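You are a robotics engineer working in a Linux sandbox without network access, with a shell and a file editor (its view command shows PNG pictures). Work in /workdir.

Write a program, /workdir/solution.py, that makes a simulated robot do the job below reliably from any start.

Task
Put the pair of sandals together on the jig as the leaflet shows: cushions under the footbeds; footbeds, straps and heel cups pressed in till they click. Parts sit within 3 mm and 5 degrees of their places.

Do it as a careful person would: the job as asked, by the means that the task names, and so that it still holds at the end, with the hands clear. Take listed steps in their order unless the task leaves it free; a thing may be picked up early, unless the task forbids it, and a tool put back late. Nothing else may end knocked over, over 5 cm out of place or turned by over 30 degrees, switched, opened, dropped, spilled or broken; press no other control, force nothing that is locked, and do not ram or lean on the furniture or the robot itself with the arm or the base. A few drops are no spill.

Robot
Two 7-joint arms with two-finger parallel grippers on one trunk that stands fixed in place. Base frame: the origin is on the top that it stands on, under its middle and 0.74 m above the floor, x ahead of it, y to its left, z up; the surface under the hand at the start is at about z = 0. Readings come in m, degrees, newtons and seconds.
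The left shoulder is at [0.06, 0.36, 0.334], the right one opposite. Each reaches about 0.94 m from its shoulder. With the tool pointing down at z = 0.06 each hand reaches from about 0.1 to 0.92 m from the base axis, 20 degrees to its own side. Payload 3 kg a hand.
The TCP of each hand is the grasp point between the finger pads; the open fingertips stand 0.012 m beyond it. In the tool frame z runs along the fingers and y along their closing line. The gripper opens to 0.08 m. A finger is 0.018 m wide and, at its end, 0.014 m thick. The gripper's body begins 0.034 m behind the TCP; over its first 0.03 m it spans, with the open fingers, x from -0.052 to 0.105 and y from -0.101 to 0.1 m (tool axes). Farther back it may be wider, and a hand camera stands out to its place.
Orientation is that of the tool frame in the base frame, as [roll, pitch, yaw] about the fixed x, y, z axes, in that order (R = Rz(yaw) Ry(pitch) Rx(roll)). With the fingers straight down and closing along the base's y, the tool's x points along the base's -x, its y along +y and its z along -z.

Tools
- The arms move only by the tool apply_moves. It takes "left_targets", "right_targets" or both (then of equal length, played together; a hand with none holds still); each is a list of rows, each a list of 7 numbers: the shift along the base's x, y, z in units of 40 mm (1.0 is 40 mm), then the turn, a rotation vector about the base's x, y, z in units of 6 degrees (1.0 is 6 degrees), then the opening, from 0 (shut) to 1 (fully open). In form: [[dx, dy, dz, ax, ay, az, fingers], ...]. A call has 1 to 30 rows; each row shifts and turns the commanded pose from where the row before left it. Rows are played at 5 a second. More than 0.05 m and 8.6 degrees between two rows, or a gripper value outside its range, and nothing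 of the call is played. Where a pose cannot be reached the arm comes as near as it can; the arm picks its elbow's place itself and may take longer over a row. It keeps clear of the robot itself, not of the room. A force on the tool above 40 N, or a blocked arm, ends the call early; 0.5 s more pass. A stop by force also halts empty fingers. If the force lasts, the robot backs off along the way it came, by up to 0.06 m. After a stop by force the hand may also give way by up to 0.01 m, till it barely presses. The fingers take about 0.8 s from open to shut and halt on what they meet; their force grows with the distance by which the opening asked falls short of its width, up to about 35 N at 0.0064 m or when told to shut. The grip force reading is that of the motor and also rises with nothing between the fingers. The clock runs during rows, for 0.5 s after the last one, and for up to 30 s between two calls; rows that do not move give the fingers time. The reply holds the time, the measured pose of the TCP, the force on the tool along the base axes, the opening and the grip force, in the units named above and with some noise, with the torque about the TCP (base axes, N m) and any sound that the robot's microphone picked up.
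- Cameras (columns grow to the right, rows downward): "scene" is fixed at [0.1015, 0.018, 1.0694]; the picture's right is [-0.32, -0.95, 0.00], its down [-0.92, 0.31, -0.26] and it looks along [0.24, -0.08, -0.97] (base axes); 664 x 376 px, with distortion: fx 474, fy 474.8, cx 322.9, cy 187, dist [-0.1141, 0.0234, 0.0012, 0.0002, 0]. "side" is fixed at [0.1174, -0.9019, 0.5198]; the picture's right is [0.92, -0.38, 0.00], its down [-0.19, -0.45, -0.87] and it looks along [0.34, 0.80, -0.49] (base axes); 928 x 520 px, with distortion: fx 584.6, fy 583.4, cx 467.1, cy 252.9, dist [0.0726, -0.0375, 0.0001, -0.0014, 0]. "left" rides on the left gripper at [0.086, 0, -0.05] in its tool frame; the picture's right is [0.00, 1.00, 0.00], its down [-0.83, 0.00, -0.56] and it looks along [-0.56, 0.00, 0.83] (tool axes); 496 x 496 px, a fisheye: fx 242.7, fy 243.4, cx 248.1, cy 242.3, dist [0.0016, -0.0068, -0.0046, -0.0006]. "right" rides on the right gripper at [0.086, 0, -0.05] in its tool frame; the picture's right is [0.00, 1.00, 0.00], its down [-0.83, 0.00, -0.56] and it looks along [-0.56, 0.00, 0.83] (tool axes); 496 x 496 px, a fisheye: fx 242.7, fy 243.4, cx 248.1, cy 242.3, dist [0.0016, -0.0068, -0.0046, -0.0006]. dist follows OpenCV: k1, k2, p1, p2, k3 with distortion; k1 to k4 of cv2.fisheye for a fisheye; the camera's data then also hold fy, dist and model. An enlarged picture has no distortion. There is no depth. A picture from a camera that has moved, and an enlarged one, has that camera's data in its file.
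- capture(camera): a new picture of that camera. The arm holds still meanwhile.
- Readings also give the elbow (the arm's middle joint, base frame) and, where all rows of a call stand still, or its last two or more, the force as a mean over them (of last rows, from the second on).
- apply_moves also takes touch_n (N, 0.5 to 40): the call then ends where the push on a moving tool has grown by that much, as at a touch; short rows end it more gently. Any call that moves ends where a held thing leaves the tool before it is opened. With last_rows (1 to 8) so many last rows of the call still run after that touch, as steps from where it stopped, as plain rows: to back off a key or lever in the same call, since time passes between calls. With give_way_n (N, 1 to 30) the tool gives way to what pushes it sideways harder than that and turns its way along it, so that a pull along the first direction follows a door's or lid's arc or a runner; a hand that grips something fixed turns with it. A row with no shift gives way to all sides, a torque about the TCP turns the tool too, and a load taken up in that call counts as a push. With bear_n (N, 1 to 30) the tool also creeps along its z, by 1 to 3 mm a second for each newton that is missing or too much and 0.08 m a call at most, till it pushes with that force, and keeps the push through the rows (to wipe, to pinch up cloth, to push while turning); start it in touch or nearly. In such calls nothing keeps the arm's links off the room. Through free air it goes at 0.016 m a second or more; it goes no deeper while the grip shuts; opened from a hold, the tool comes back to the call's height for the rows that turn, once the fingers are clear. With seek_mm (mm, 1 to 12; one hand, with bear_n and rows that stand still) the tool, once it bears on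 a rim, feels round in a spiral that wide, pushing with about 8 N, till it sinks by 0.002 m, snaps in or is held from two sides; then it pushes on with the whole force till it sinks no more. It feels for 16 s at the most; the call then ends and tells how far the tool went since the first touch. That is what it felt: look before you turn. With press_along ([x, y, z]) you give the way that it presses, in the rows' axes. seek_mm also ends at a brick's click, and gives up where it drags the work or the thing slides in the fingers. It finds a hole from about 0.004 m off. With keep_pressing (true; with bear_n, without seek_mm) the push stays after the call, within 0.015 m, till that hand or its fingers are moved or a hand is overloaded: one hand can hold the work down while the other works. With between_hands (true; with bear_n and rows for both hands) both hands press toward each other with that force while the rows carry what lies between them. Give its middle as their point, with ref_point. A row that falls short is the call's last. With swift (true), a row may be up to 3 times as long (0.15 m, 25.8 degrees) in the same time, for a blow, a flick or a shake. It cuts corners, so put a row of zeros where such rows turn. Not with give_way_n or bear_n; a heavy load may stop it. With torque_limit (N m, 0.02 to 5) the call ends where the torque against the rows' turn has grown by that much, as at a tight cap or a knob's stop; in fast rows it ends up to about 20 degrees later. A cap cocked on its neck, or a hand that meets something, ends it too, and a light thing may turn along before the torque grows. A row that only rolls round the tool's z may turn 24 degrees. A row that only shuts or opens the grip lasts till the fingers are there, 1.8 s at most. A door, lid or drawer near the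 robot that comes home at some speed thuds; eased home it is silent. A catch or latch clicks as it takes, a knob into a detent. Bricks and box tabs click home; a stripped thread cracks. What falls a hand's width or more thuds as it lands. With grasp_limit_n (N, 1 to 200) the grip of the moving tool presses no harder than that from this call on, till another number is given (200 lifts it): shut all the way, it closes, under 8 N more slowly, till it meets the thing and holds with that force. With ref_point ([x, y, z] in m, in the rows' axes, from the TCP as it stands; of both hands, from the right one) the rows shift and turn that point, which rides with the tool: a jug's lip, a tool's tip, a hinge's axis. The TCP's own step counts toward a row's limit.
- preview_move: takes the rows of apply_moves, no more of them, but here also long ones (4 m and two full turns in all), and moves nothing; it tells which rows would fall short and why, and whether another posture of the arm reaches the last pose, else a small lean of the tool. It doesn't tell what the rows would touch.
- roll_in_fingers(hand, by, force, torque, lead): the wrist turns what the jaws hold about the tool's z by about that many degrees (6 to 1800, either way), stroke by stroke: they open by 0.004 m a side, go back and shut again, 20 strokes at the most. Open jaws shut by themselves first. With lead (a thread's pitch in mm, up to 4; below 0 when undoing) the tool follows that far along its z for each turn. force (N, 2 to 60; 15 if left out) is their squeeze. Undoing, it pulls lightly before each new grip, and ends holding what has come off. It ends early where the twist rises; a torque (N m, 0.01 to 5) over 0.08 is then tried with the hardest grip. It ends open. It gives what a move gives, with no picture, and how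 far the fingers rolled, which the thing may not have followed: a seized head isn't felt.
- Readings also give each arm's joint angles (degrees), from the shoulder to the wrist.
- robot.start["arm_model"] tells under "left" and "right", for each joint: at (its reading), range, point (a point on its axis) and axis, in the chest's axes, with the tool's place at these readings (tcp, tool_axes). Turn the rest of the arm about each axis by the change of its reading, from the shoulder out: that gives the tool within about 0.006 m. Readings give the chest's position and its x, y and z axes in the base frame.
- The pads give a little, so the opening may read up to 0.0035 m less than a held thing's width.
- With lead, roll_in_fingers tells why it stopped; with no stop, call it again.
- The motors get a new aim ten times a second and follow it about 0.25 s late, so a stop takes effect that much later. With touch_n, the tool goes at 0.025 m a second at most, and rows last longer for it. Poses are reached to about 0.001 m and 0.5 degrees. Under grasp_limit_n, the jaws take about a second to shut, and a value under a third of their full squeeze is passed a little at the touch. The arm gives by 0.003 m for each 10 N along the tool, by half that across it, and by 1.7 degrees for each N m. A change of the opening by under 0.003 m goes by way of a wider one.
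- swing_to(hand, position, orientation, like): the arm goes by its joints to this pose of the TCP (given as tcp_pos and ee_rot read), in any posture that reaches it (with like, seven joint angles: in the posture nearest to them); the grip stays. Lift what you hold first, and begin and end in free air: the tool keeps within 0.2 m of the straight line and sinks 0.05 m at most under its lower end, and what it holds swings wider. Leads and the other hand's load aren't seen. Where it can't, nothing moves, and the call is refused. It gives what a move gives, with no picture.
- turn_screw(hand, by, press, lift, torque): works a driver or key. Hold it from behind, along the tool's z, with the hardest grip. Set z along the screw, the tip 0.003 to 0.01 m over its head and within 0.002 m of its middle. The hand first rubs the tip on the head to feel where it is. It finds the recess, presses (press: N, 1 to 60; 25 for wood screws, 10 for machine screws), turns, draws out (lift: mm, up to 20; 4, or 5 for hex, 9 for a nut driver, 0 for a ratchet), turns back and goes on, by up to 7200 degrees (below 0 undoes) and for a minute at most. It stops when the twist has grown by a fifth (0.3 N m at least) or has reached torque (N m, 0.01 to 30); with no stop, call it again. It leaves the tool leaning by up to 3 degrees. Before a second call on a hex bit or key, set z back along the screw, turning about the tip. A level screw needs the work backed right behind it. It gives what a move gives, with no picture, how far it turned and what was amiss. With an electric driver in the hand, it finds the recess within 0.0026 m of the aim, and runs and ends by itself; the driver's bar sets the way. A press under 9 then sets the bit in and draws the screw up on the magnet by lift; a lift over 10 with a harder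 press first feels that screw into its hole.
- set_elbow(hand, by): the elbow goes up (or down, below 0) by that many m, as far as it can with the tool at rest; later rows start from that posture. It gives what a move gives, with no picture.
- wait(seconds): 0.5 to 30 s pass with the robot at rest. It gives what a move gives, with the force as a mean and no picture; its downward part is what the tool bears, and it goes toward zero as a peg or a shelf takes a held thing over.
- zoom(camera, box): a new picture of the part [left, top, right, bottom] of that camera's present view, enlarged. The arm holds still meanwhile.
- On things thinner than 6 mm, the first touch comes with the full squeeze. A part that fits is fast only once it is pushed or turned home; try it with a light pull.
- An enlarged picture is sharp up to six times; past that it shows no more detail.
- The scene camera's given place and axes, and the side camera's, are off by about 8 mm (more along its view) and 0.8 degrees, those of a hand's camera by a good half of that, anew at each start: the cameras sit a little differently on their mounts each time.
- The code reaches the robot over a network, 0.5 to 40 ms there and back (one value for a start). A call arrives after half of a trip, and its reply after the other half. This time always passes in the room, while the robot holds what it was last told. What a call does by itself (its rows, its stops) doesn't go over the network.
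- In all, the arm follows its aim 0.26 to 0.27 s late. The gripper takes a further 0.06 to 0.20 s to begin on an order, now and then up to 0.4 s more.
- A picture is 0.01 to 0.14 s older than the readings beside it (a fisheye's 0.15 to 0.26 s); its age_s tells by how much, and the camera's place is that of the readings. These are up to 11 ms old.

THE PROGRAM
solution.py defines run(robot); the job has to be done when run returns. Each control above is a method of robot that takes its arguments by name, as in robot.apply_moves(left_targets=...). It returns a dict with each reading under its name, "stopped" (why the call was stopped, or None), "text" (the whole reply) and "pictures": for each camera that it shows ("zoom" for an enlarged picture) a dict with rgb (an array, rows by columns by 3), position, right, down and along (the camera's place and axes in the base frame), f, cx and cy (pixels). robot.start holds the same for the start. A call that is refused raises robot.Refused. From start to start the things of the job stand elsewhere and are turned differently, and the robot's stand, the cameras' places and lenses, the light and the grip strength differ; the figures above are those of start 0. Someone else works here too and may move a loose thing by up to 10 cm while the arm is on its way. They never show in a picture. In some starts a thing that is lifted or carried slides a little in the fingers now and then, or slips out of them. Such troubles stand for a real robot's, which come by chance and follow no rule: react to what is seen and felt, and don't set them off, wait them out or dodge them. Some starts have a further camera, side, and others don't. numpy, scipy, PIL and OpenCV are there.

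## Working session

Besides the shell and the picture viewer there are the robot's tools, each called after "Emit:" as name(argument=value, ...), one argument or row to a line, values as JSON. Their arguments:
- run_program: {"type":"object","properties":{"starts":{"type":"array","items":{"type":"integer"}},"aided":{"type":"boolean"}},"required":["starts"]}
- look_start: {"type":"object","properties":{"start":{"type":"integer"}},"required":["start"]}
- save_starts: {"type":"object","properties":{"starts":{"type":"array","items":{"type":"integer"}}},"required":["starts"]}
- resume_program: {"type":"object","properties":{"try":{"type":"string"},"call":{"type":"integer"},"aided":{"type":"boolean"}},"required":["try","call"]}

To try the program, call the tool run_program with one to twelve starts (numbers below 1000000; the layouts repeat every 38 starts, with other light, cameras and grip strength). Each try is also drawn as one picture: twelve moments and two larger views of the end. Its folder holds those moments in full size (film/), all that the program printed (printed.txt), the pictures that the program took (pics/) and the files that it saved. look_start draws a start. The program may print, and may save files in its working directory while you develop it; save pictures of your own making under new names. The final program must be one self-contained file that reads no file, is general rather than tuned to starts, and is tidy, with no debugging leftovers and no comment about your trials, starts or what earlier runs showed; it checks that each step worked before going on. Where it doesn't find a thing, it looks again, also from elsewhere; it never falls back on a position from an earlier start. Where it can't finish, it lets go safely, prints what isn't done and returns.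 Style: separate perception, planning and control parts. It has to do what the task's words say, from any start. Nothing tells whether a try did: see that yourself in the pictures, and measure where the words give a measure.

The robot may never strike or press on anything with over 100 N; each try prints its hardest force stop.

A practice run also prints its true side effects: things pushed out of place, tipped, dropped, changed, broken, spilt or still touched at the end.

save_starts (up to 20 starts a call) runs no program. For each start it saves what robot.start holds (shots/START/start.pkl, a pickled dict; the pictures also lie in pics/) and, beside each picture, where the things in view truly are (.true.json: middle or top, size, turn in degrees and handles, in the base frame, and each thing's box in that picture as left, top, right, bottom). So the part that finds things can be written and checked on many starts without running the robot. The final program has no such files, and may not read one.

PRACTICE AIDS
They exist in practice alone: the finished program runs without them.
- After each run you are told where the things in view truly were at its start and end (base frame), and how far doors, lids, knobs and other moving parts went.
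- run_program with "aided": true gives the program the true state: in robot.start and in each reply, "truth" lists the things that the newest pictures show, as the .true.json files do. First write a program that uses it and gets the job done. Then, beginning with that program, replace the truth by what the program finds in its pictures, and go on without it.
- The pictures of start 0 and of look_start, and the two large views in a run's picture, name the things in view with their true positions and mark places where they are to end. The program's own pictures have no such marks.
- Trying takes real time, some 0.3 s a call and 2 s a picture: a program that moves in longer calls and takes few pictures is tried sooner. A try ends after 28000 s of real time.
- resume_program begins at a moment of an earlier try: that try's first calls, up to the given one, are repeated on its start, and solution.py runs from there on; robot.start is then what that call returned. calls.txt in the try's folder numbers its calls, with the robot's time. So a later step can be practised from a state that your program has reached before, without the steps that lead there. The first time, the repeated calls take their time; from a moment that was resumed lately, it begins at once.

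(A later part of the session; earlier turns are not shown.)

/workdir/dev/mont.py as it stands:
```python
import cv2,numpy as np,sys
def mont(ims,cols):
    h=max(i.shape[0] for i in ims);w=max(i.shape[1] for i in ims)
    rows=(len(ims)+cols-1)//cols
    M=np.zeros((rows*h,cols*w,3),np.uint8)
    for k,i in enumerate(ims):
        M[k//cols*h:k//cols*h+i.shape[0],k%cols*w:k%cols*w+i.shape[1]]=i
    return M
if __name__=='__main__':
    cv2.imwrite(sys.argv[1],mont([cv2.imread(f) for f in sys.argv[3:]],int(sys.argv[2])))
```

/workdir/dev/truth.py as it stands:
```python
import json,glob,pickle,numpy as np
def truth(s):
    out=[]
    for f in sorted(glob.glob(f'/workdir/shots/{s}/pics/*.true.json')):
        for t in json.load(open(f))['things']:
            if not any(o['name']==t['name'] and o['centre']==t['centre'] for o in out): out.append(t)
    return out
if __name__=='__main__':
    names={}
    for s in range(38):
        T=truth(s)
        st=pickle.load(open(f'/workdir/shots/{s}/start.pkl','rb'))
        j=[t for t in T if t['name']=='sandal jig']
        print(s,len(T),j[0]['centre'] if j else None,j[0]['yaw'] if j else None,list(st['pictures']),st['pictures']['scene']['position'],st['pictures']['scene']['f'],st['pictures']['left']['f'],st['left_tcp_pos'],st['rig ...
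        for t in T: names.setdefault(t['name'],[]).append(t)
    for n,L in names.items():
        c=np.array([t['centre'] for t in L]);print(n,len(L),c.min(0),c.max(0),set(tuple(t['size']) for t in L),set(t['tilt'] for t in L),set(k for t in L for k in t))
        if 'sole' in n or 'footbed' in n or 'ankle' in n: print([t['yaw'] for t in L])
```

```bash
cd /workdir; for d in runs/*; do s=${d##*start}; m=$((s%38)); if [ $m = 18 ] || [ $m = 31 ]; then echo "== $d"; ls $d | tr '\n' ' '; grep -E "Trying|Giving|Not done|Both" $d/printed.txt | cut -c1-160 | head; fi; done; cat dev/build.sh; cat dev/hooks.py; cat dev/rp.py
```

```text
== runs/032_start18
calls.txt dev.txt film film.png fits fits.pkl pics printed.txt scene_0.pkl scene_end.pkl scene_t1008.pkl scene_t1044.pkl scene_t1078.pkl scene_t1118.pkl scene_t1150.pkl scene_t1182.pkl scene_t1215.pkl scene_t1251.pkl scene_t1284.pkl scene_t1322.pkl scene_t1359.pkl scene_t1397.pkl scene_t167.pkl scene_t200.pkl scene_t265.pkl scene_t367.pkl scene_t471.pkl scene_t574.pkl scene_t683.pkl scene_t787.pkl scene_t852.pkl scene_t888.pkl scene_t920.pkl scene_t959.pkl solution.py views.pkl Both sandals are together.
== runs/032_start31
calls.txt dev.txt film film.png fits fits.pkl pics printed.txt scene_0.pkl scene_end.pkl scene_t164.pkl scene_t196.pkl scene_t231.pkl scene_t261.pkl scene_t292.pkl scene_t331.pkl scene_t365.pkl scene_t391.pkl scene_t423.pkl scene_t488.pkl scene_t536.pkl scene_t568.pkl scene_t603.pkl scene_t632.pkl scene_t667.pkl scene_t696.pkl scene_t728.pkl scene_t759.pkl scene_t793.pkl scene_t828.pkl solution.py views.pkl Both sandals are together.
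== runs/042_start56
calls.txt dev.txt film film.png fits fits.pkl pics printed.txt scene_0.pkl scene_end.pkl scene_t167.pkl scene_t202.pkl scene_t240.pkl scene_t278.pkl scene_t309.pkl scene_t346.pkl scene_t386.pkl scene_t418.pkl scene_t443.pkl scene_t480.pkl scene_t516.pkl scene_t549.pkl scene_t579.pkl scene_t614.pkl scene_t645.pkl scene_t679.pkl scene_t728.pkl scene_t773.pkl scene_t812.pkl solution.py views.pkl Trying again: the heel cup slipped out of the fingers.
Both sandals are together.
== runs/044_start69
calls.txt dev.txt film film.png fits fits.pkl pics printed.txt scene_0.pkl scene_end.pkl scene_t161.pkl scene_t195.pkl scene_t228.pkl scene_t279.pkl scene_t336.pkl scene_t373.pkl scene_t414.pkl scene_t481.pkl solution.py views.pkl Trying again: the heel cushion doesn't sit right.
Trying again: the ball cushion doesn't sit right.
Trying again: the heel cushion doesn't sit right.
Trying again: the ball cushion doesn't sit right.
Both sandals are together.
== runs/047_start145
calls.txt film film.png pics printed.txt solution.py Trying again: the right sole slipped out of the fingers.
Trying again: the toe strap isn't between the fingers as it should be.
Both sandals are together.
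== runs/050_start208
calls.txt film film.png pics printed.txt solution.py Trying again: the ball cushion doesn't sit right.
Trying again: the toe strap isn't between the fingers as it should be.
Giving up: no toe strap was found that a hand can take.
Not done: the right sandal lacks its toe strap; the left sandal lacks its instep strap; the right sandal lacks its instep strap; the left sandal lacks its ankle
== runs/051_start208
calls.txt film film.png pics printed.txt solution.py #!/bin/bash
cd /workdir/dev
python - <<'PY'
import glob
open('../solution.py','w').write('\n\n\n'.join(open(f).read().strip('\n') for f in sorted(glob.glob('src/*.py')))+'\n')
PY
if [ "$1" != final ]; then (echo; cat hooks.py; for f in $1; do echo; cat $f; done) >> ../solution.py; fi
python -m py_compile ../solution.py; wc -l ../solution.py


# ---- development hooks (not part of the final program) ----
import os, pickle, time, traceback, json
np.set_printoptions(precision=2,suppress=True,linewidth=220)
_LOG=open('dev.txt','w',buffering=1); _N=[0]; _J=[None]; _TRUTH=[None]; _T0=time.time()
def _log(*a):
    t=_J[0].mover.body.readings['time'] if _J[0] else 0
    print(f'{t:7.1f}',*a,file=_LOG)
def _e(a,b):
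    s,r=difference(b,a); return np.r_[s/MM,r/DEG].round(1)
def _overlay(v,t,others,text):
    im=v.rgb[...,::-1].copy()
    for p,c in ((t[0],None),):
        tr=_trace(v,p,others,max(.5*MM,1.3*v.pixel_size(p.middle)))
        met=(tr.strengths*np.exp(-.5*(tr.distances/max(.8*MM,1.3*v.pixel_size(p.middle)))**2)).max(1,initial=0)
        for u,m in zip(v.project(tr.points),met): cv2.circle(im,tuple(int(round(a)) for a in u),1,(0,255,0) if m>.35 else (0,0,255),-1)
    cv2.putText(im,text,(3,14),0,.45,(0,0,0),3);cv2.putText(im,text,(3,14),0,.45,(0,255,255),1)
    return im
_trace=trace_edges; _align=align
def _true(kind,pose):
    if not _TRUTH[0]: return ''
    m=Thing(kind,pose).middle; L=[t for t in _TRUTH[0] if t['name'].replace('sandal ','')==kind.name]
    if not L: return ''
    t=min(L,key=lambda t:length(m-t['centre'])); per=360/kind.turns
    dy=(np.degrees(np.arctan2(pose[1,0],pose[0,0]))-t['yaw']-(90 if kind is JIG else 0)+per/2)%per-per/2
    return f"TRUE-err {((m-t['centre'])/MM).round(1)} yaw {dy*(kind.turns<3):.1f} tilt {lean(pose)/DEG:.1f}/{t['tilt']}"
def align(views,thing,others,loose,reach,pivot=None,**k):
    import sys
    who=sys._getframe(1).f_code.co_name; corr=views[0].eye.correction
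    m=_align(views,thing,others,loose,reach,pivot,**k)
    if _IN: _ML.append((views,Thing(thing.kind,thing.pose),list(others),loose,reach,pivot,m)); return m
    if who in('matches','<listcomp>','<genexpr>','glance','fitted'): return m
    return _rec(who,corr,views,thing,others,loose,reach,pivot,m,k)
_IN=[]
def _group(name):
    f=getattr(Scout,name)
    def g(self,*a):
        _IN.append(1); _ML.clear()
        try: return f(self,*a)
        finally:
            _IN.clear()
            if _ML:
                i=max(range(len(_ML)),key=lambda i:_ML[i][-1].edges+any(t.pose is _ML[i][-1].pose for t in self.scene.things))
                _rec(name+(f'*{i}' if i else ''),_ML[0][0][0].eye.correction,*_ML[0][:-1],_ML[i][-1],{})
    setattr(Scout,name,g)
for _n in ('measure_load','sits','study'): _group(_n)
_ML=[]
def _rec(who,corr,views,thing,others,loose,reach,pivot,m,k):
    _N[0]+=1; v=views[0]
    _log(f'  #{_N[0]} {who} {thing.kind.name} e{m.edges:.2f} c{m.colour:.2f} s{m.sight:.2f} d',_e(m.pose,thing.pose),_true(thing.kind,m.pose), _e(v.eye.correction,np.eye(4)) if k else '')
    os.makedirs('fits',exist_ok=True)
    try: cv2.imwrite(f'fits/{_N[0]}.jpg',_overlay(v,[Thing(thing.kind,m.pose)],others,f'{_N[0]} {who} {thing.kind.name} {m.edges:.2f}'),[1,85])
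    except Exception as e: _log('overlay',e)
    pickle.dump(dict(who=who,views=[x.no for x in views],corr=corr,cast=v.eye.cast,kind=thing.kind.name,pose=thing.pose,others=[(o.kind.name,o.pose) for o in others],loose=loose,reach=reach,pivot=pivot,out=tuple(m),truth=_TRUTH[0]),open('fits.pkl','ab'))
    return m
_view=Arm.view; _V=[0]
def _v(self,*a,**k):
    v=_view(self,*a,**k); _V[0]+=1; v.no=_V[0]
    d={k:x for k,x in v.__dict__.items() if k not in('eye','rgb')}; d['jpg']=cv2.imencode('.jpg',v.rgb[...,::-1],[1,96,cv2.IMWRITE_JPEG_SAMPLING_FACTOR,cv2.IMWRITE_JPEG_SAMPLING_FACTOR_444])[1]; d['hand']=self.hand; d['corr']=v.eye.correction; d['cast']=v.eye.cast; d['time']=self.body.readings['time']
    pickle.dump(d,open('views.pkl','ab')); return v
Arm.view=_v
def _wrap(cls,name,fmt=lambda *a,**k:'',post=None):
    f=getattr(cls,name,None)
    if f is None: return
    def g(self,*a,**k):
        _log(name,fmt(*a,**k))
        try: r=f(self,*a,**k)
        except Setback as s:
            if not hasattr(s,'seen'): s.seen=1; _log('SETBACK in',name,':',s,np.round(_J[0].mover.arm.reading('joint angles')))
            raise
        if post: post(self,r)
        return r
    setattr(cls,name,g)
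def _dump(tag):
    j=_J[0]; sc=j.scene
    pickle.dump(dict(things=[(t.kind.name,t.pose,t.merit,None if t.base is None else sc.things.index(t.base)) for t in sc.things],obstacles=sc.obstacles.astype(np.float16)[:0 if tag[0]=='t' else None],bare=sc.bare.astype(np.float16)[:0 if tag[0]=='t' else None],eyes={h:(a.eye.correction,a.eye.cast) for h,a in j.mover.arms.items()},model=_START['arm_model'],chest=_START['chest position']),open(f'scene_{tag}.pkl','wb'))
def _post_bear(self,r):
    for t in self.scene.things: _log('   found',t.kind.name,t.middle.round(3),round(t.merit,2),'lean',round(lean(t.pose)/DEG))
    _dump('0')
_wrap(Scout,'get_bearings',post=_post_bear)
for _n in ('survey','calibrate'): _wrap(Scout,_n)
_wrap(Scout,'search_near',lambda p,k:f'{p.round(3)} {[x.name for x in k]}')
_wrap(Scout,'study',lambda g:f'{g.kind.name} {g.middle.round(3)} {g.merit:.2f}')
_wrap(Job,'step',lambda k,s:f'======== {k.name} {s} real {time.time()-_T0:.0f} cpu {time.process_time():.0f}')
_wrap(Job,'pick',lambda t:_dump('t%d'%_J[0].mover.body.readings['time']) or f'{t.hand} {t.part.kind.name} at {t.part.middle.round(3)} lean {lean(t.part.pose)/DEG:.0f} hold {np.round(t.hold.point)} w{t.hold.width:.0f} tilt {lean(t.pick.tool@frame(rotation=DOWN))/DEG:.0f} cost {t.cost:.1f} lift {t.pick.lift:.3f}')
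for _n in ('insert','set_down','lower_here','wind_up','inspect'): _wrap(Job,_n)
_call=Body.call
def _c(self,control,**k):
    try: r=_call(self,control,**k)
    except Setback as s: _log('    REFUSED',control,k.get('position'),np.round(k.get('like',0)),s); raise
    R=self.readings; extra=[x for x in R['text'].split('\n') if not x.startswith(('left_','left joints','right_','right joints','chest','time','stopped','truth','stops so far'))]
    h=_J[0].mover.arm.hand
    if control!='wait' or r or extra:
        rows=k.get(h+'_targets'); d=f"{len(rows)}x {(np.sum(rows,0)[:3]*40).round(1)} f{rows[-1][6]*80:.0f}" if rows else ''
        _log('   ',control[:5],d,{a:b for a,b in k.items() if a.endswith(('_n','_mm'))} or '',R[h+'_tcp_pos'],'F',R[h+'_wrist_force'],'op',R[h+'_opening'],(r or '').replace('stopped in ','').replace('the force on the tool changed by as much as was asked','TOUCH').split('; the comm')[0][:150],[e[:110] for e in extra] or '',np.round(R[h+'_joint angles']) if control=='swing_to' else '')
    return r
Body.call=_c
_run=run
def run(robot):
    global _START
    _START=robot.start
    class Proxy:
        def __getattr__(self,n):
            f=getattr(robot,n)
            if n in('start','Refused'): return f
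            def g(**k):
                r=f(**k)
                if 'truth' in r: _TRUTH[0]=r['truth']
                return r
            return g
    init=Job.__init__
    def _i(self,r): init(self,r); _J[0]=self
    Job.__init__=_i
    import threading,_thread
    dog=threading.Timer(2400,_thread.interrupt_main); dog.daemon=True; dog.start()
    dog2=threading.Timer(2500,lambda:os._exit(1)); dog2.daemon=True; dog2.start()
    try: _run(Proxy())
    except (Exception,KeyboardInterrupt): traceback.print_exc(file=_LOG); print(traceback.format_exc()[-900:])
    dog.cancel(); dog2.cancel()
    _dump('end'); _log('END real',round(time.time()-_T0),'cpu',round(time.process_time()))
from data import *
from mont import mont
import glob
def stream(f):
    out=[]
    with open(f,'rb') as h:
        try:
            while 1: out.append(pickle.load(h))
        except EOFError: return out
def rdir(r): return sorted(glob.glob(f'/workdir/runs/{r}' if '_' in str(r) else f'/workdir/runs/*_start{r}'))[-1]
class Views:
    def __init__(s,r): s.D=stream(rdir(r)+'/views.pkl')
    def __len__(s): return len(s.D)
    def __getitem__(s,no):
        d=dict(s.D[no-1]); v=View.__new__(View); v.__dict__.update(d); v.rgb=cv2.imdecode(d['jpg'],1)[...,::-1].copy(); v.eye=Eye(); v.eye.correction=d['corr']; v.eye.cast=d['cast']; return v
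def fits(r): return [None]+stream(rdir(r)+'/fits.pkl')
def scene(r,tag='0'):
    d=pickle.load(open(rdir(r)+f'/scene_{tag}.pkl','rb')); sc=Scene(); sc.things=[Thing(KN[n],p,m) for n,p,m,b in d['things']]
    for t,x in zip(sc.things,d['things']): t.base=None if x[3] is None else sc.things[x[3]]
    if tag[0]=='t': e=pickle.load(open(rdir(r)+'/scene_0.pkl','rb')); d.update(obstacles=e['obstacles'],bare=e['bare'])
    sc.obstacles=d['obstacles'].astype(float); sc.bare=d['bare'].astype(float)
    return {h:Chain(d['model'][h],d['chest']) for h in HANDS},sc
```

```bash
cd /workdir; cat dev/src/00_base.py dev/src/40_kin.py; cat dev/inject.py dev/mkinject.py; cat dev/t_stuck.py
```

```text
"""Puts a pair of sandals together on their jig, in the order of the leaflet.

The file has these parts: geometry, the models of the parts, perception (pictures to poses and obstacles),
planning (grasps, postures and ways), control (the robot's calls) and the job that ties them together.
Lengths are in metres, angles in radians and poses are 4 x 4 matrices in the base frame, unless said otherwise.
"""
from collections import namedtuple
from contextlib import contextmanager, suppress
from dataclasses import dataclass
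from functools import cached_property, partial
from itertools import islice, product

import cv2
import numpy as np
from scipy.interpolate import CubicSpline
from scipy.ndimage import label
from scipy.sparse.csgraph import dijkstra
from scipy.spatial import cKDTree
from scipy.spatial.transform import Rotation

MM = 0.001
DEG = np.pi / 180
HANDS = ("left", "right")
X, Y, Z = np.eye(3)

# ======================================================================================================================
# Geometry
# ======================================================================================================================


def turn(axis, angle):
    """Rotation matrices about the x (0), y (1) or z (2) axis, one for each angle."""
    angle = np.asarray(angle, float)
    i, j = (axis + 1) % 3, (axis + 2) % 3
    matrix = np.zeros(angle.shape + (3, 3))
    matrix[..., axis, axis] = 1
    matrix[..., i, i] = matrix[..., j, j] = np.cos(angle)
    matrix[..., j, i] = np.sin(angle)
    matrix[..., i, j] = -np.sin(angle)
    return matrix


def frame(position=(0, 0, 0), rotation=np.eye(3)):
    pose = np.eye(4)
    pose[:3, :3], pose[:3, 3] = rotation, position
    return pose


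def inverse(pose):
    return frame(-pose[:3, :3].T @ pose[:3, 3], pose[:3, :3].T)


def carry(pose, points):
    """Points given in the frame of a pose, as seen from outside it."""
    return np.asarray(points) @ pose[:3, :3].T + pose[:3, 3]


def raised(pose, height):
    return frame((0, 0, height)) @ pose


def nudge(step):
    """The small motion that is given as a shift followed by a rotation vector."""
    return frame(step[:3], Rotation.from_rotvec(step[3:]).as_matrix())


def difference(start, end):
    """The shift and the rotation vector, in base axes, that take one pose to another."""
    return end[:3, 3] - start[:3, 3], Rotation.from_matrix(end[:3, :3] @ start[:3, :3].T).as_rotvec()


def length(vectors):
    return np.linalg.norm(vectors, axis=-1)


def unit(vectors):
    return vectors / np.maximum(length(vectors), 1e-12)[..., None]


def dot(a, b):
    return np.einsum("...i,...i->...", a, b)


def lean(pose):
    """The angle between a pose's z axis and straight up."""
    return np.arccos(np.clip(pose[2, 2], -1, 1))


def lattice(*axes):
    return np.stack(np.meshgrid(*axes, indexing="ij"), -1).reshape(-1, len(axes))


def thinned(points, spacing):
    return points[np.unique(np.floor(points / spacing), axis=0, return_index=True)[1]]


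def spread_out(points, spacing, count):
    """The first few points that keep a spacing from those before them."""
    chosen = []
    while len(points) and len(chosen) < count:
        chosen.append(points[0])
        points = points[length(points - points[0]) > spacing]
    return chosen


def crossing(starts, ends, low, high):
    """At which shares of their lengths lines enter and leave a box."""
    a, b = (np.array([low, high])[:, None] - starts) / (ends - starts + 1e-12)
    return np.minimum(a, b).max(-1).clip(0, 1), np.maximum(a, b).min(-1).clip(0, 1)


def box_skin(low, high, spacing):
    points = lattice(*[np.linspace(a, b, int((b - a) / spacing) + 2) for a, b in zip(low, high)])
    return points[(np.isclose(points, low) | np.isclose(points, high)).any(1)]


# ======================================================================================================================
# Model of the hand, in the tool frame
# ======================================================================================================================

DOWN = np.diag([-1.0, 1.0, -1.0])
WIDEST, FINGERTIP = 80 * MM, 12.5 * MM
CAMERA_MOUNT = frame((0.0863, 0, -0.0508), turn(2, 90 * DEG) @ turn(0, -34.2 * DEG))
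PALM_BOXES = MM * np.array([
    [(-21, -101, -50), (21, 101, -34)],
    [(-31, -103, -108), (31, 103, -50)],
    [(-53, -19, -82), (-30, 19, -44)],
    [(74, -20, -84), (98, 20, -47)],
    [(98, -20, -84), (109, 20, -57)],
    [(30, -14, -115), (80, 14, -62)],
    [(-47, -90, -160), (47, 47, -108)],
])
FINGER_BOXES = MM * np.array([
    [(-9, 0, -5), (9, 15, 12.5)],
    [(-10, 1, -14), (10, 21, -5)],
    [(-11, 2, -34), (11, 27, -14)],
])
PALM_SKIN = np.concatenate([box_skin(low, high, 8 * MM) for low, high in PALM_BOXES])
FINGER_SKIN = np.concatenate([box_skin(low, high, 3.5 * MM) for low, high in FINGER_BOXES])


def finger_skin(opening):
    one = FINGER_SKIN + (0, opening / 2, 0)
    return np.concatenate([one, one * (1, -1, 1)])


def hand_boxes(opening):
    one = FINGER_BOXES + (0, opening / 2, 0)
    return np.concatenate([PALM_BOXES, one, np.sort(one * (1, -1, 1), axis=1)])


# ======================================================================================================================
# Planning
# ======================================================================================================================


class Terrain:
    """A height map of all that a hand has to keep clear of."""
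    CELL = 2 * MM
    CORNER = np.array([-0.3, -1.15])
    SIZE = np.array([650, 1150])

    def __init__(self, points):
        self.height = np.zeros(self.SIZE, np.float32)
        np.maximum.at(self.height, self.cells(points), points[:, 2])
        self._grown = {}

    @classmethod
    def cells(cls, points):
        index = np.clip(((points[..., :2] - cls.CORNER) / cls.CELL).astype(int), 0, cls.SIZE - 1)
        return index[..., 0], index[..., 1]

    def grown(self, margin):
        if margin not in self._grown:
            cells = round(margin / self.CELL)
            square = round(0.45 * cells)
            height = cv2.dilate(self.height, np.ones((2 * square + 1,) * 2, np.uint8))
            cross = cv2.getStructuringElement(cv2.MORPH_CROSS, (3, 3))
            self._grown[margin] = cv2.dilate(height, cross, iterations=cells - square)
        return self._grown[margin]

    def headroom(self, points, margin):
        """How far each point is above the highest thing within a margin around it."""
        return points[..., 2] - self.grown(margin)[self.cells(points)]


class Chain:
    """The kinematics of one arm, and balls that cover its links."""
    UPPER, BEND, FORE, WRIST, HAND = 0.316, 0.0825, 0.384, 0.088, 0.207
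    LINKS = ((2, (0, 0, 0)), (1, (0, 0, 0)), (2, (0, 0, UPPER)), (1, (BEND, 0, 0)), (2, (-BEND, 0, FORE)),
             (1, (0, 0, 0)), (2, (-WRIST, 0, HAND)))
    # Each ball: the joint that carries it, its place in that joint's frame and its radius, in mm.
    BALLS = np.array([
        (1, 0, 77, 0, 65), (1, 0, -77, 0, 65), (1, 0, 0, 0, 62), (1, 0, 0, 110, 60), (1, 0, 0, 210, 60),
        (3, 0, 50, 0, 62), (3, 0, -50, 0, 62), (3, -82, 0, 90, 60), (3, -82, 0, 180, 58),
        (4, 0, 75, -100, 35), (4, 0, -75, -100, 35), (4, 0, 75, 0, 52), (4, 0, -75, 0, 52), (5, 0, 0, 0, 50),
        (6, 0, 0, -240, 52), (6, 0, 0, -185, 46), (6, 0, 0, -130, 46), (6, 0, -62, -128, 27),
        (6, 0, 66, -70, 40), (6, 0, -66, -70, 40), (6, -12, 0, -68, 42), (6, 88, 0, -65, 24),
        (6, 0, 35, -15, 14), (6, 0, -35, -15, 14)])
    RADII = BALLS[:, 4] * MM
    SHOULDER, BEYOND_SHOULDER, BEYOND_ELBOW = slice(0, 3), slice(5, 17), slice(9, None)
    COLUMN = MM * np.array([(0, 0, -90, 57), (0, 0, -150, 57)])
    # The robot keeps its arms out of upright cylinders around their feet.
    FOOT_RADIUS, FOOT_HEIGHT = 0.1, 0.164

    def __init__(self, model, chest):
        self.shoulder = np.add(model["point"][0], chest)
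        sense = np.sign(model["axis"][0][2])
        self.signs = np.array([sense, 1, sense, 1, sense, 1, sense])
        self.limits = np.sort(np.radians(model["range"]) * self.signs[:, None], axis=1)
        self.column = self.COLUMN + np.append(self.shoulder, 0)
        self.foot = self.shoulder[:2] + MM * np.array([(1, -7 * np.sign(self.shoulder[1])), (-80, 0)])

    def joints(self, postures):
        """The places and the axes of all joints' frames; the last one is the tool's."""
        postures = np.atleast_2d(postures)
        places, axes = [], []
        place, rotation = np.tile(self.shoulder, (len(postures), 1)), np.eye(3)
        for (axis, offset), angle in zip(self.LINKS, postures.T):
            place, rotation = place + rotation @ np.array(offset, float), rotation @ turn(axis, angle)
            places.append(place)
            axes.append(rotation)
        return np.stack(places, 1), np.stack(axes, 1)

    def tool(self, posture):
        places, axes = self.joints(posture)
        return frame(places[0, -1], axes[0, -1])

    def balls(self, postures):
        places, axes = self.joints(postures)
        joint = self.BALLS[:, 0]
        return places[:, joint] + np.einsum("nkij,kj->nki", axes[:, joint], self.BALLS[:, 1:4] * MM)

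    def postures(self, tool):
        """All postures that give a tool pose, in closed form for each of many angles of the last joint."""
        q7 = np.arange(*self.limits[6], 3 * DEG)
        hand = tool[:3, :3] @ turn(2, -q7)
        wrist = carry(tool, (0, 0, -self.HAND)) + self.WRIST * hand[:, :, 0]
        back = np.einsum("nji,nj->ni", hand, self.shoulder - wrist)
        upper, fore = np.hypot(self.BEND, self.UPPER), np.hypot(self.BEND, self.FORE)
        found = []
        with np.errstate(invalid="ignore", divide="ignore"):
            q4 = (np.arctan(self.BEND / self.UPPER) + np.arctan(self.BEND / self.FORE)
                  + np.arccos((dot(back, back) - upper ** 2 - fore ** 2) / (2 * upper * fore)))
            folded = -(np.array([-self.BEND, 0, self.FORE]) + turn(1, -q4) @ np.array([self.BEND, 0, self.UPPER]))
            for wrist_side, shoulder_side in product((1, -1), repeat=2):
                q6 = (wrist_side * np.arccos(folded[:, 2] / np.hypot(back[:, 0], back[:, 2]))
                      - np.arctan2(back[:, 0], back[:, 2]))
                rolled = np.einsum("nij,nj->ni", turn(1, q6), back)
                q5 = np.arctan2(0, folded[:, 0]) - np.arctan2(rolled[:, 1], rolled[:, 0])
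                arm = hand @ turn(1, -q6) @ turn(2, -q5) @ turn(1, -q4)
                q1 = np.arctan2(shoulder_side * arm[:, 1, 2], shoulder_side * arm[:, 0, 2])
                q2 = shoulder_side * np.arccos(arm[:, 2, 2].clip(-1, 1))
                q3 = np.arctan2(shoulder_side * arm[:, 2, 1], -shoulder_side * arm[:, 2, 0])
                q5, q6 = (np.array([q5, q6]) + np.pi) % (2 * np.pi) - np.pi
                found.append(np.c_[q1, q2, q3, q4, q5, q6, q7])
            found = np.concatenate(found)
            return found[(self.slack(found) > 2 * DEG).all(1)]

    def slack(self, postures):
        """How far each joint is from the nearer of its ends."""
        return np.minimum(postures - self.limits[:, 0], self.limits[:, 1] - postures)


def gap(centres, radii, other_centres, other_radii):
    """The least distance between two sets of balls, for each of many arrangements."""
    apart = length(centres[..., :, None, :] - other_centres[..., None, :, :])
    return (apart - radii[:, None] - other_radii).min((-1, -2))


def travel(a, b):
    """A measure of the time that it takes to go between postures."""
    change = np.abs(a - b)
    return change.max(-1) + 0.2 * change.sum(-1)


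class Pilot:
    """Finds postures and ways for one arm, clear of the terrain, the camera's pole and both arms."""
    POLE = np.array([(0, 0, height, 0.045) for height in np.arange(0.03, 1.1, 0.06)])
    HAND_SKIN = np.concatenate([box_skin(*box, 0.02) for box in np.unique(
        np.concatenate([hand_boxes(share * WIDEST) for share in (0, 0.5, 1)]), axis=0)])

    def __init__(self, chain, terrain, other_chain, other_posture):
        self.chain, self.terrain = chain, terrain
        other_arm = np.c_[other_chain.balls(other_posture)[0], Chain.RADII + 0.05]
        other_arm[Chain.SHOULDER, 3] -= 0.035
        self.fixtures = np.concatenate([self.POLE, other_chain.column, other_arm])
        self.feet = np.concatenate([chain.foot, other_chain.foot])

    def foot_gap(self, points):
        """How far points are outside the space around the arms' feet."""
        beside = np.min([length(points[..., :2] - axis) for axis in self.feet], axis=0)
        return np.maximum(beside - Chain.FOOT_RADIUS, points[..., 2] - Chain.FOOT_HEIGHT)

    def body_gap(self, postures, margin=0.006):
        """The least distance from the robot's own body and from the terrain."""
        balls, radii, column = self.chain.balls(postures), Chain.RADII, self.chain.column
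        near, far, links = Chain.SHOULDER, Chain.BEYOND_ELBOW, Chain.BEYOND_SHOULDER
        headroom = self.terrain.headroom(balls[:, links], 0.054 + 2 * margin)
        return np.min([gap(balls[:, far], radii[far], balls[:, near], radii[near]) - 0.01,
                       (self.foot_gap(balls[:, links]) - radii[links]).min(1) + 0.01,
                       gap(balls[:, far], radii[far], column[:, :3], column[:, 3]),
                       gap(balls[:, 5:], radii[5:], self.fixtures[:, :3], self.fixtures[:, 3]),
                       (headroom - radii[links]).min(1) + 0.01], axis=0)

    def rated_postures(self, tool):
        """The usable postures for a tool pose, and how awkward each is."""
        postures = self.chain.postures(tool)
        if not len(postures):
            return postures, np.zeros(0)
        elbow = self.chain.joints(postures)[0][:, 3, 2]
        cost = ((4 / (self.chain.slack(postures) / DEG + 1)).sum(1) + 5 * (elbow.max() - elbow)
                + np.abs(postures) @ (0, 0, 0.12, 0, 0.3, 0, 0) + 3 * (postures[:, 5] < 0))
        best = np.argsort(cost)[:90]
        room = self.body_gap(postures[best])
        usable = room > 0.012
        return postures[best][usable], cost[best][usable] + 2 * np.clip(1 - room[usable] / 0.05, 0, 1) ** 2

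    def entry(self, low, high):
        """The postures at the high pose from which the tool can go straight to the low one, with their costs."""
        shift, _ = difference(low, high)
        steps = max(1, round(length(shift) / 0.04))
        postures, cost = self.rated_postures(low)
        for step in range(1, steps + 1):
            if not len(postures):
                break
            above, above_cost = self.rated_postures(frame(shift * step / steps) @ low)
            jump = (np.abs(above[:, None] - postures) * (0.4, 1, 0.4, 1, 1, 1, 1)).max(-1)
            cost = np.where(jump < 22 * DEG, np.maximum(above_cost[:, None], cost), np.inf).min(1) + 0.05 * above_cost
            postures, cost = above[np.isfinite(cost)], cost[np.isfinite(cost)]
        free = self.spare_room(postures, self.HAND_SKIN, 0.006).min(1) > 0 if len(postures) else []
        return postures[free], cost[free]

    def spare_room(self, postures, skin, margin):
        """For each posture, by how much the arm, the hand and its load have more room than they need."""
        places, axes = self.chain.joints(postures)
        points = skin @ axes[:, -1].transpose(0, 2, 1) + places[:, -1:]
        hand, load = np.split(points, [len(self.HAND_SKIN)], axis=1)
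        return np.c_[self.terrain.headroom(points, margin).min(1) - margin, self.body_gap(postures, margin) - 0.008,
                     self.foot_gap(hand).min(1), self.foot_gap(load * (1, 1, 0)).min(1, initial=1) + 0.015]

    def leg_is_clear(self, start, end, skin, margin, cramped=False):
        """Whether a swing is safe; a cramped one may start with too little room as long as it loses no more."""
        postures = np.linspace(start, end, int(np.abs(end - start) @ (22, 26, 14, 20, 8, 10, 4)) + 3)
        tcp = self.chain.joints(postures)[0][:, -1]
        straight = np.linspace(tcp[0], tcp[-1], len(tcp))
        if length(tcp - straight).max() > 0.15 or tcp[:, 2].min() < straight[:, 2].min() - 0.035:
            return False
        room = self.spare_room(postures, skin, margin)
        return (room[1:] > cramped * np.minimum(np.maximum.accumulate(room)[:-1] - 2 * MM, 0)).all()

    def waypoints(self, start, end, random):
        """Postures through which a way may lead: above both ends, between them and scattered around."""
        found = []
        for posture in (start, end):
            tool = self.chain.tool(posture)
            outward = unit((tool[:3, 3] - self.chain.shoulder) * (1, 1, 0))
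            for up, out in ((0.03, 0), (0.06, 0), (0.12, 0), (0.02, 0.06), (0.06, -0.08)):
                options = self.chain.postures(frame(out * outward) @ raised(tool, up))
                if len(options):
                    found.append(options[travel(options, posture).argmin()])
        lift = DEG * np.array([0, -10, 0, -14, 0, 0, 0])
        found += [start + share * (end - start) + up * lift for share in (0.25, 0.5, 0.75) for up in (0, 0.5, 1, 2)]
        found += [start + random.random() * (end - start) + random.uniform(0, 3) * lift + random.normal(0, 0.3, 7)
                  for _ in range(30)]
        return np.clip(found, self.chain.limits[:, 0] + 5 * DEG, self.chain.limits[:, 1] - 5 * DEG)

    def way(self, start, end, load, random, direct=True):
        """The postures to swing through, with the points of a load given in the tool frame; None if there is no way."""
        skin = np.concatenate([self.HAND_SKIN, load])
        if direct and self.leg_is_clear(start, end, skin, 0.018):
            return [end]
        for margin, cramped in ((0.018, False), (0.012, False), (0.006, False), (0.006, True)):
            nodes = self.waypoints(start, end, random)
            nodes = np.vstack([start, end, nodes[self.spare_room(nodes, skin, margin).min(1) > 0]])
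            tcp = self.chain.joints(nodes)[0][:, -1]
            costs = travel(nodes[:, None], nodes) + (8 if len(load) else 1) * length(tcp[:, None] - tcp) + 0.4
            costs[0, 1] *= direct
            checked = set()
            while len(checked) < 250:
                before = dijkstra(costs, indices=0, return_predecessors=True)[1]
                if before[1] < 0:
                    break
                route = [1]
                while route[0]:
                    route.insert(0, before[route[0]])
                legs = list(zip(route, route[1:]))
                for a, b in set(legs) - checked:
                    checked.add((a, b))
                    costs[a, b] *= self.leg_is_clear(nodes[a], nodes[b], skin, margin, cramped)
                if all(costs[leg] for leg in legs):
                    return list(nodes[route[1:]])
        return None



def _resume(robot):
    d=pickle.load(open('/workdir/runs/038_start39/scene_t658.pkl','rb')); e=pickle.load(open('/workdir/runs/038_start39/scene_0.pkl','rb'))
    robot.start.setdefault('arm_model',d['model']); robot.start['pictures']={h:robot.capture(camera=h)['pictures'][h] for h in HANDS}
    job=Job(robot); sc=job.scene; KN={k.name:k for k in [JIG]+KINDS}
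    sc.things=[Thing(KN[n],p,m) for n,p,m,b in d['things']]
    for t,x in zip(sc.things,d['things']): t.base=None if x[3] is None else sc.things[x[3]]
    sc.obstacles=e['obstacles'].astype(float); sc.bare=e['bare'].astype(float); _dump('0')
    for h,a in job.mover.arms.items(): a.eye.correction,a.eye.cast=d['eyes'][h]; a.fingers=float(np.clip(a.opening/WIDEST,0,1))
    job.mover.arm=max(job.mover.arms.values(),key=lambda a:travel(a.posture,PARKED))
    job.done=STEPS[:12]
    try:
        for kind,side in STEPS[12:13]:
            job.step(kind,side); job.done.append((kind,side))
    except Setback as s: print('Giving up',s)
    job.wind_up()
_run=_resume
"""usage: mkinject.py RUN TAG STEPINDEX [LASTSTEP]  -> builds solution.py that resumes; prints the call number"""
import sys,re,os
run,tag,first=sys.argv[1:4]; last=sys.argv[4] if len(sys.argv)>4 else 'None'
open('inject.py','w').write(f'''
def _resume(robot):
    d=pickle.load(open('/workdir/runs/{run}/scene_{tag}.pkl','rb')); e=pickle.load(open('/workdir/runs/{run}/scene_0.pkl','rb'))
    robot.start.setdefault('arm_model',d['model']); robot.start['pictures']={{h:robot.capture(camera=h)['pictures'][h] for h in HANDS}}
    job=Job(robot); sc=job.scene; KN={{k.name:k for k in [JIG]+KINDS}}
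    sc.things=[Thing(KN[n],p,m) for n,p,m,b in d['things']]
    for t,x in zip(sc.things,d['things']): t.base=None if x[3] is None else sc.things[x[3]]
    sc.obstacles=e['obstacles'].astype(float); sc.bare=e['bare'].astype(float); _dump('0')
    for h,a in job.mover.arms.items(): a.eye.correction,a.eye.cast=d['eyes'][h]; a.fingers=float(np.clip(a.opening/WIDEST,0,1))
    job.mover.arm=max(job.mover.arms.values(),key=lambda a:travel(a.posture,PARKED))
    job.done=STEPS[:{first}]
    try:
        for kind,side in STEPS[{first}:{last}]:
            job.step(kind,side); job.done.append((kind,side))
    except Setback as s: print('Giving up',s)
    job.wind_up()
_run=_resume
''')
os.system('./build.sh inject.py')
t=int(tag[1:])
for l in open(f'/workdir/runs/{run}/calls.txt'):
    m=re.search(r'([\d.]+) s',l)
    if m and t-2<float(m[1])<t+2: print(l[:110].rstrip())
from t_plan import *
for r,k,side in (('027_start12',FOOTBEDS[-1],-1),('027_start9',CUP,1),('027_start5',STRAPS[1],1)):
    ch,sc=scene(r,'end'); t=time.time(); print(r,fetch(ch,sc,sc.loose(k)[0],seat_on(sc.base_for(k,side),k)),round(time.time()-t))
```

```bash
cd /workdir; for r in 032_start18 042_start56 032_start31; do echo == $r; grep -E "found toe|pick .*toe" runs/$r/dev.txt; done; cat dev/t_plan.py dev/data.py dev/t_chance.py dev/t_chance2.py; grep -c . runs/047_start145/calls.txt
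```

```text
== 032_start18
  167.0    found toe strap [ 0.53 -0.55  0.02] 1.22 lean 0
  167.0    found toe strap [0.66 0.04 0.02] 1.17 lean 0
 1078.1 pick right toe strap at [0.66 0.04 0.02] lean 0 hold [ 0.  0. 24.] w71 tilt 57 cost 9.6 lift 0.140
 1118.9 pick left toe strap at [0.22 0.03 0.02] lean 0 hold [ 0.  0. 24.] w71 tilt 0 cost 2.1 lift 0.054
 1150.6 pick right toe strap at [ 0.53 -0.55  0.02] lean 0 hold [ 0.  0. 24.] w71 tilt 14 cost 3.9 lift 0.056
== 042_start56
  167.2    found toe strap [ 0.53 -0.55  0.02] 1.27 lean 0
  167.2    found toe strap [0.66 0.04 0.02] 1.21 lean 0
  443.2 pick right toe strap at [0.66 0.04 0.02] lean 0 hold [ 0.  0. 27.] w71 tilt 58 cost 12.3 lift 0.140
  480.7 pick left toe strap at [0.22 0.03 0.02] lean 0 hold [ 0.  0. 24.] w71 tilt 0 cost 1.8 lift 0.054
  516.2 pick right toe strap at [ 0.53 -0.55  0.02] lean 0 hold [ 0.  0. 24.] w71 tilt 14 cost 4.3 lift 0.056
== 032_start31
  164.7    found toe strap [ 0.46 -0.45  0.02] 1.36 lean 0
  164.7    found toe strap [0.66 0.08 0.02] 1.26 lean 0
  423.9 pick right toe strap at [0.66 0.08 0.02] lean 0 hold [  0. -17.  40.] w16 tilt 49 cost 21.5 lift 0.140
  488.9 pick left toe strap at [0.66 0.1  0.01] lean 90 hold [ 0. 34. 24.] w4 tilt 28 cost 14.6 lift 0.140
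  536.5 pick left toe strap at [0.28 0.07 0.01] lean 90 hold [ 0.  0. 24.] w71 tilt 32 cost 6.6 lift 0.050
  568.1 pick right toe strap at [0.16 0.13 0.02] lean 0 hold [ 0.  0. 24.] w71 tilt 0 cost 2.8 lift 0.054
  603.4 pick right toe strap at [ 0.46 -0.45  0.02] lean 0 hold [ 0.  0. 24.] w71 tilt 14 cost 4.4 lift 0.063
  632.1 pick left toe strap at [ 0.38 -0.25  0.05] lean 0 hold [ 0.  0. 24.] w71 tilt 0 cost 3.6 lift 0.055
from rp import *
import time,sys
def scene_for(s):
    st=pickle.load(open(f'/workdir/shots/{s}/start.pkl','rb'))
    chains={h:Chain(st['arm_model'][h],st['chest position']) for h in HANDS}
    sc=Scene(); 
    for t in truth(s):
        k=tkind(t['name']); p=tpose(t)
        if t['tilt']>5: p=frame((*t['centre'][:2],0),turn(2,t['yaw']*DEG))@rests(k)[1]
        sc.things.append(Thing(k,p))
    j=sc.all_of(JIG)[0].middle
    an=[t.middle[0] for t in sc.all_of(STRAPS[2])]
    x0=max(.535,max(an)+.04) if s!=25 else .5
    P=lattice(np.arange(x0,x0+.15,.003),j[1]+np.arange(-.21,.21,.003)); W=lattice([.76],np.arange(-1,.7,.003),[1.])
    sc.obstacles=np.r_[np.c_[P,(P[:,0]-x0)*1.73],W,lattice(np.arange(-.05,.08,.003),np.arange(-.04,.04,.003),[.1])]
    sc.bare=lattice(np.arange(.1,.66,.005),j[1]+np.arange(-.42,.42,.005),[0])
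    return chains,sc
def desc(t):
    i=[h.point is t.hold.point and h.width==t.hold.width for h in t.part.kind.holds].index(True)
    return f"{t.hand[0]}{i or ''}{'~%d'%t.hold.gape if t.hold.gape else ''}{'/%d'%round(180-lean(t.pick.tool)/DEG) if t.pick.tool[2,2]>-.999 else ''}:{t.cost:.0f}"
def fetch(chains,sc,part,seat):
    o=[]
    for _ in range(6):
        P=Planner(chains,sc,part); t=P.to_seat(part,seat,())
        if t: return ''.join(o)+desc(t)
        t=P.relay(part,()) or P.clearance(part,())
        if not t: break
        b=Planner(chains,sc,t.part).berth(t.hand,t.part.kind,t.hold,in_fingers(t.pick.tool,t.part,t.hold),[carry(t.goal,t.part.kind.shape.middle)*(1,1,0)],t.pick.postures)
        o.append(f"[{'' if t.part is part else t.part.kind.name+' '}{desc(t)}>{b.rest[0,3]:.2f},{b.rest[1,3]:.2f} L{lean(b.pose)/DEG:.0f}/{lean(b.rest)/DEG:.0f} T{180-lean(b.stop.tool)/DEG:.0f}]"); t.part.pose=b.rest
    return ''.join(o)+f'NONE[{part.kind.name} {part.middle[:2]}]'
if __name__=='__main__':
  for s in sys.argv[1:]:
    chains,sc=scene(s) if '_' in s else scene_for(int(s)); t0=time.time(); o=[]
    for kind,side in STEPS:
        base=sc.base_for(kind,side); seat=seat_on(base,kind); parts=sc.loose(kind)
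        if not parts: o.append('.'); continue
        part=max(parts,key=lambda p:p.middle[1]); o.append(fetch(chains,sc,part,seat))
        part.pose=seat; part.base=base
    print(s,' '.join(o),round(time.time()-t0),flush=True)
from load import *
from truth import truth
import pickle
KN={k.name:k for k in [JIG]+[s[0] for s in STEPS]}
def tkind(n): return KN.get(n.replace('sandal ',''))
def tpose(t):
    k=tkind(t['name']); R=turn(2,(t['yaw']+(90 if k is JIG else 0))*DEG)
    p=frame(np.array(t['centre'])-R@k.shape.middle,R)
    if abs(p[2,3])<.0012: p[2,3]=0
    return p
def dataset(s):
    L=pickle.load(open(f'/workdir/runs/018_start{s}/log.pkl','rb')); eyes={h:Eye() for h in HANDS}; V=[]
    for l in L:
        v=View(l['pic'],eyes[l['hand']],l['tool'],.08); v.tag=l['tag']; v.hand=l['hand']; v.q=l['q']; V.append(v)
    return V,eyes,[(tkind(t['name']),tpose(t)) for t in truth(s)]
SETS=(5,11,16,25,27,36)
def overlay(v,things,others=(),up=1,text=''):
    im=cv2.resize(v.rgb[...,::-1],None,fx=up,fy=up,interpolation=cv2.INTER_CUBIC)
    for t in things:
        tr=trace_edges(v,t,[o for o in others if o is not t],max(.5*MM,1.3*v.pixel_size(t.middle)))
        met=(tr.strengths*np.exp(-.5*(tr.distances/max(.8*MM,1.3*v.pixel_size(t.middle)))**2)).max(1,initial=0)
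        for u,m in zip(v.project(tr.points),met):
            x,y=np.round((u+.5)*up-.5).astype(int); im[y:y+1,x:x+1]=(0,255,0) if m>.35 else (0,0,255); 
            if up>1 or v.distortion is None: cv2.circle(im,(x,y),1,(0,255,0) if m>.35 else (0,0,255),-1)
    if text: cv2.putText(im,text,(3,14),0,.45,(0,0,0),3);cv2.putText(im,text,(3,14),0,.45,(0,255,255),1)
    return im
def err(a,b):
    s,r=difference(b,a); return np.r_[s/MM,r/DEG].round(2)
def calibrated(s):
    V,eyes,T=dataset(s); cal=pickle.load(open('/workdir/dev/cal18.pkl','rb'))
    for h in HANDS: eyes[h].correction=cal.get((s,h),np.eye(4))
    jig=Thing(*T[0])
    if s==36: align([v for v in V if v.hand=='right' and v.tag.startswith('tile') and v.shows(jig.sparse_skin).mean()>.3],jig,[],play(.3,.3,.3,0,0,.5),.014,mount_play=play(6,6,6,.7,.7,.7))
    for h in HANDS:
        fs=[v for v in V if v.hand==h and v.tag.startswith('fish') and v.tag.endswith(' 0')]
        if fs: eyes[h].cast=colour_cast(fs)
    return V,eyes,[Thing(*t) for t in T]
from rp import *
import json,re
def chance(views,kind,pose):
    return np.median([align(views,Thing(kind,frame(7*MM*w)@pose),[],play(),0).edges for w in turn(2,np.arange(6)*60*DEG)@X])
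V=[]; eye=Eye()
for n in ('823','826','829'):
    p=json.load(open(f'/workdir/runs/047_start126/pics/{n}_zoom.json')); p['rgb']=cv2.imread(f'/workdir/runs/047_start126/pics/{n}_zoom.png')[...,::-1].copy()
    cam=frame(p['position'],np.transpose([p['right'],p['down'],p['along']])); V.append(View(p,eye,cam@inverse(CAMERA_MOUNT),.08))
k=CUSHIONS[0]
A=np.zeros((3,3));b=np.zeros(3)
for v in V:
    d=unit(v.pose[:3,:3]@np.r_[(v.size/2-v.centre)/v.focal,1]); P=np.eye(3)-np.outer(d,d); A+=P; b+=P@v.pose[:3,3]
c=np.linalg.solve(A,b); print(c)
for m in sorted(free_matches(V,k,c,[]),key=lambda m:-m.edges)[:4]: print('brush %.2f %.2f chance %.2f'%(m.edges,m.colour,chance(V,k,m.pose)))
O=[]
for f in sorted(glob.glob('/workdir/runs/0[34]*/dev.txt')):
    r=f.split('/')[3]
    if int(r[:3])<36: continue
    ns=[(int(m.group(1)),m.group(0)) for m in re.finditer(r'#(\d+) study.*',open(f).read())]
    if not ns: continue
    Fs=fits(r); Vs=Views(r)
    for n,l in ns:
        F=Fs[n]; kind=KN[F['kind']]; pose,e,c,s=F['out']
        if e<.55: continue
        t=re.search(r'TRUE-err \[(.*?)\]',l); err=length(np.array(t.group(1).split(),float)) if t else -1
        O.append((e-chance([Vs[i] for i in F['views']],kind,pose),e,c,err,r,n,kind.name))
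print(len(O))
for o in sorted(O)[:30]: print('%.2f e%.2f c%.2f err %.0f'%o[:4],*o[4:])
from rp import *
def chance(views,kind,pose):
    return np.median([align(views,Thing(kind,frame(7*MM*w)@pose),[],play(),0).edges for w in turn(2,np.arange(6)*60*DEG)@X])
O=[]
for f in sorted(glob.glob('/workdir/runs/04[23]*/dev.txt')):
    r=f.split('/')[3]; t0=float(next(l for l in open(f) if 'step ===' in l).split()[0])
    ch,sc=scene(r); Vs=Views(r)
    for i in range(1,len(Vs)+1):
        if Vs.D[i-1]['time']>t0: break
        if Vs.D[i-1]['distortion'] is not None or Vs.D[i-1]['tool'][2,3]<.36: continue
        v=Vs[i]
        for t in sc.things:
            px=v.project(t.sparse_skin)
            if length(px.mean(0)-v.size/2)<.12*v.size.max() and np.ptp(px,axis=0).max()>.25*v.size.max():
                m=align([v],t,[],play(2,2,.5,0,0,2),2*MM)
                if m.edges>.5: O.append((m.edges-chance([v],t.kind,m.pose),m.edges,r,i,t.kind.name))
print(len(O))
for o in sorted(O)[:25]: print('%.2f e%.2f'%o[:2],*o[2:])
822
```

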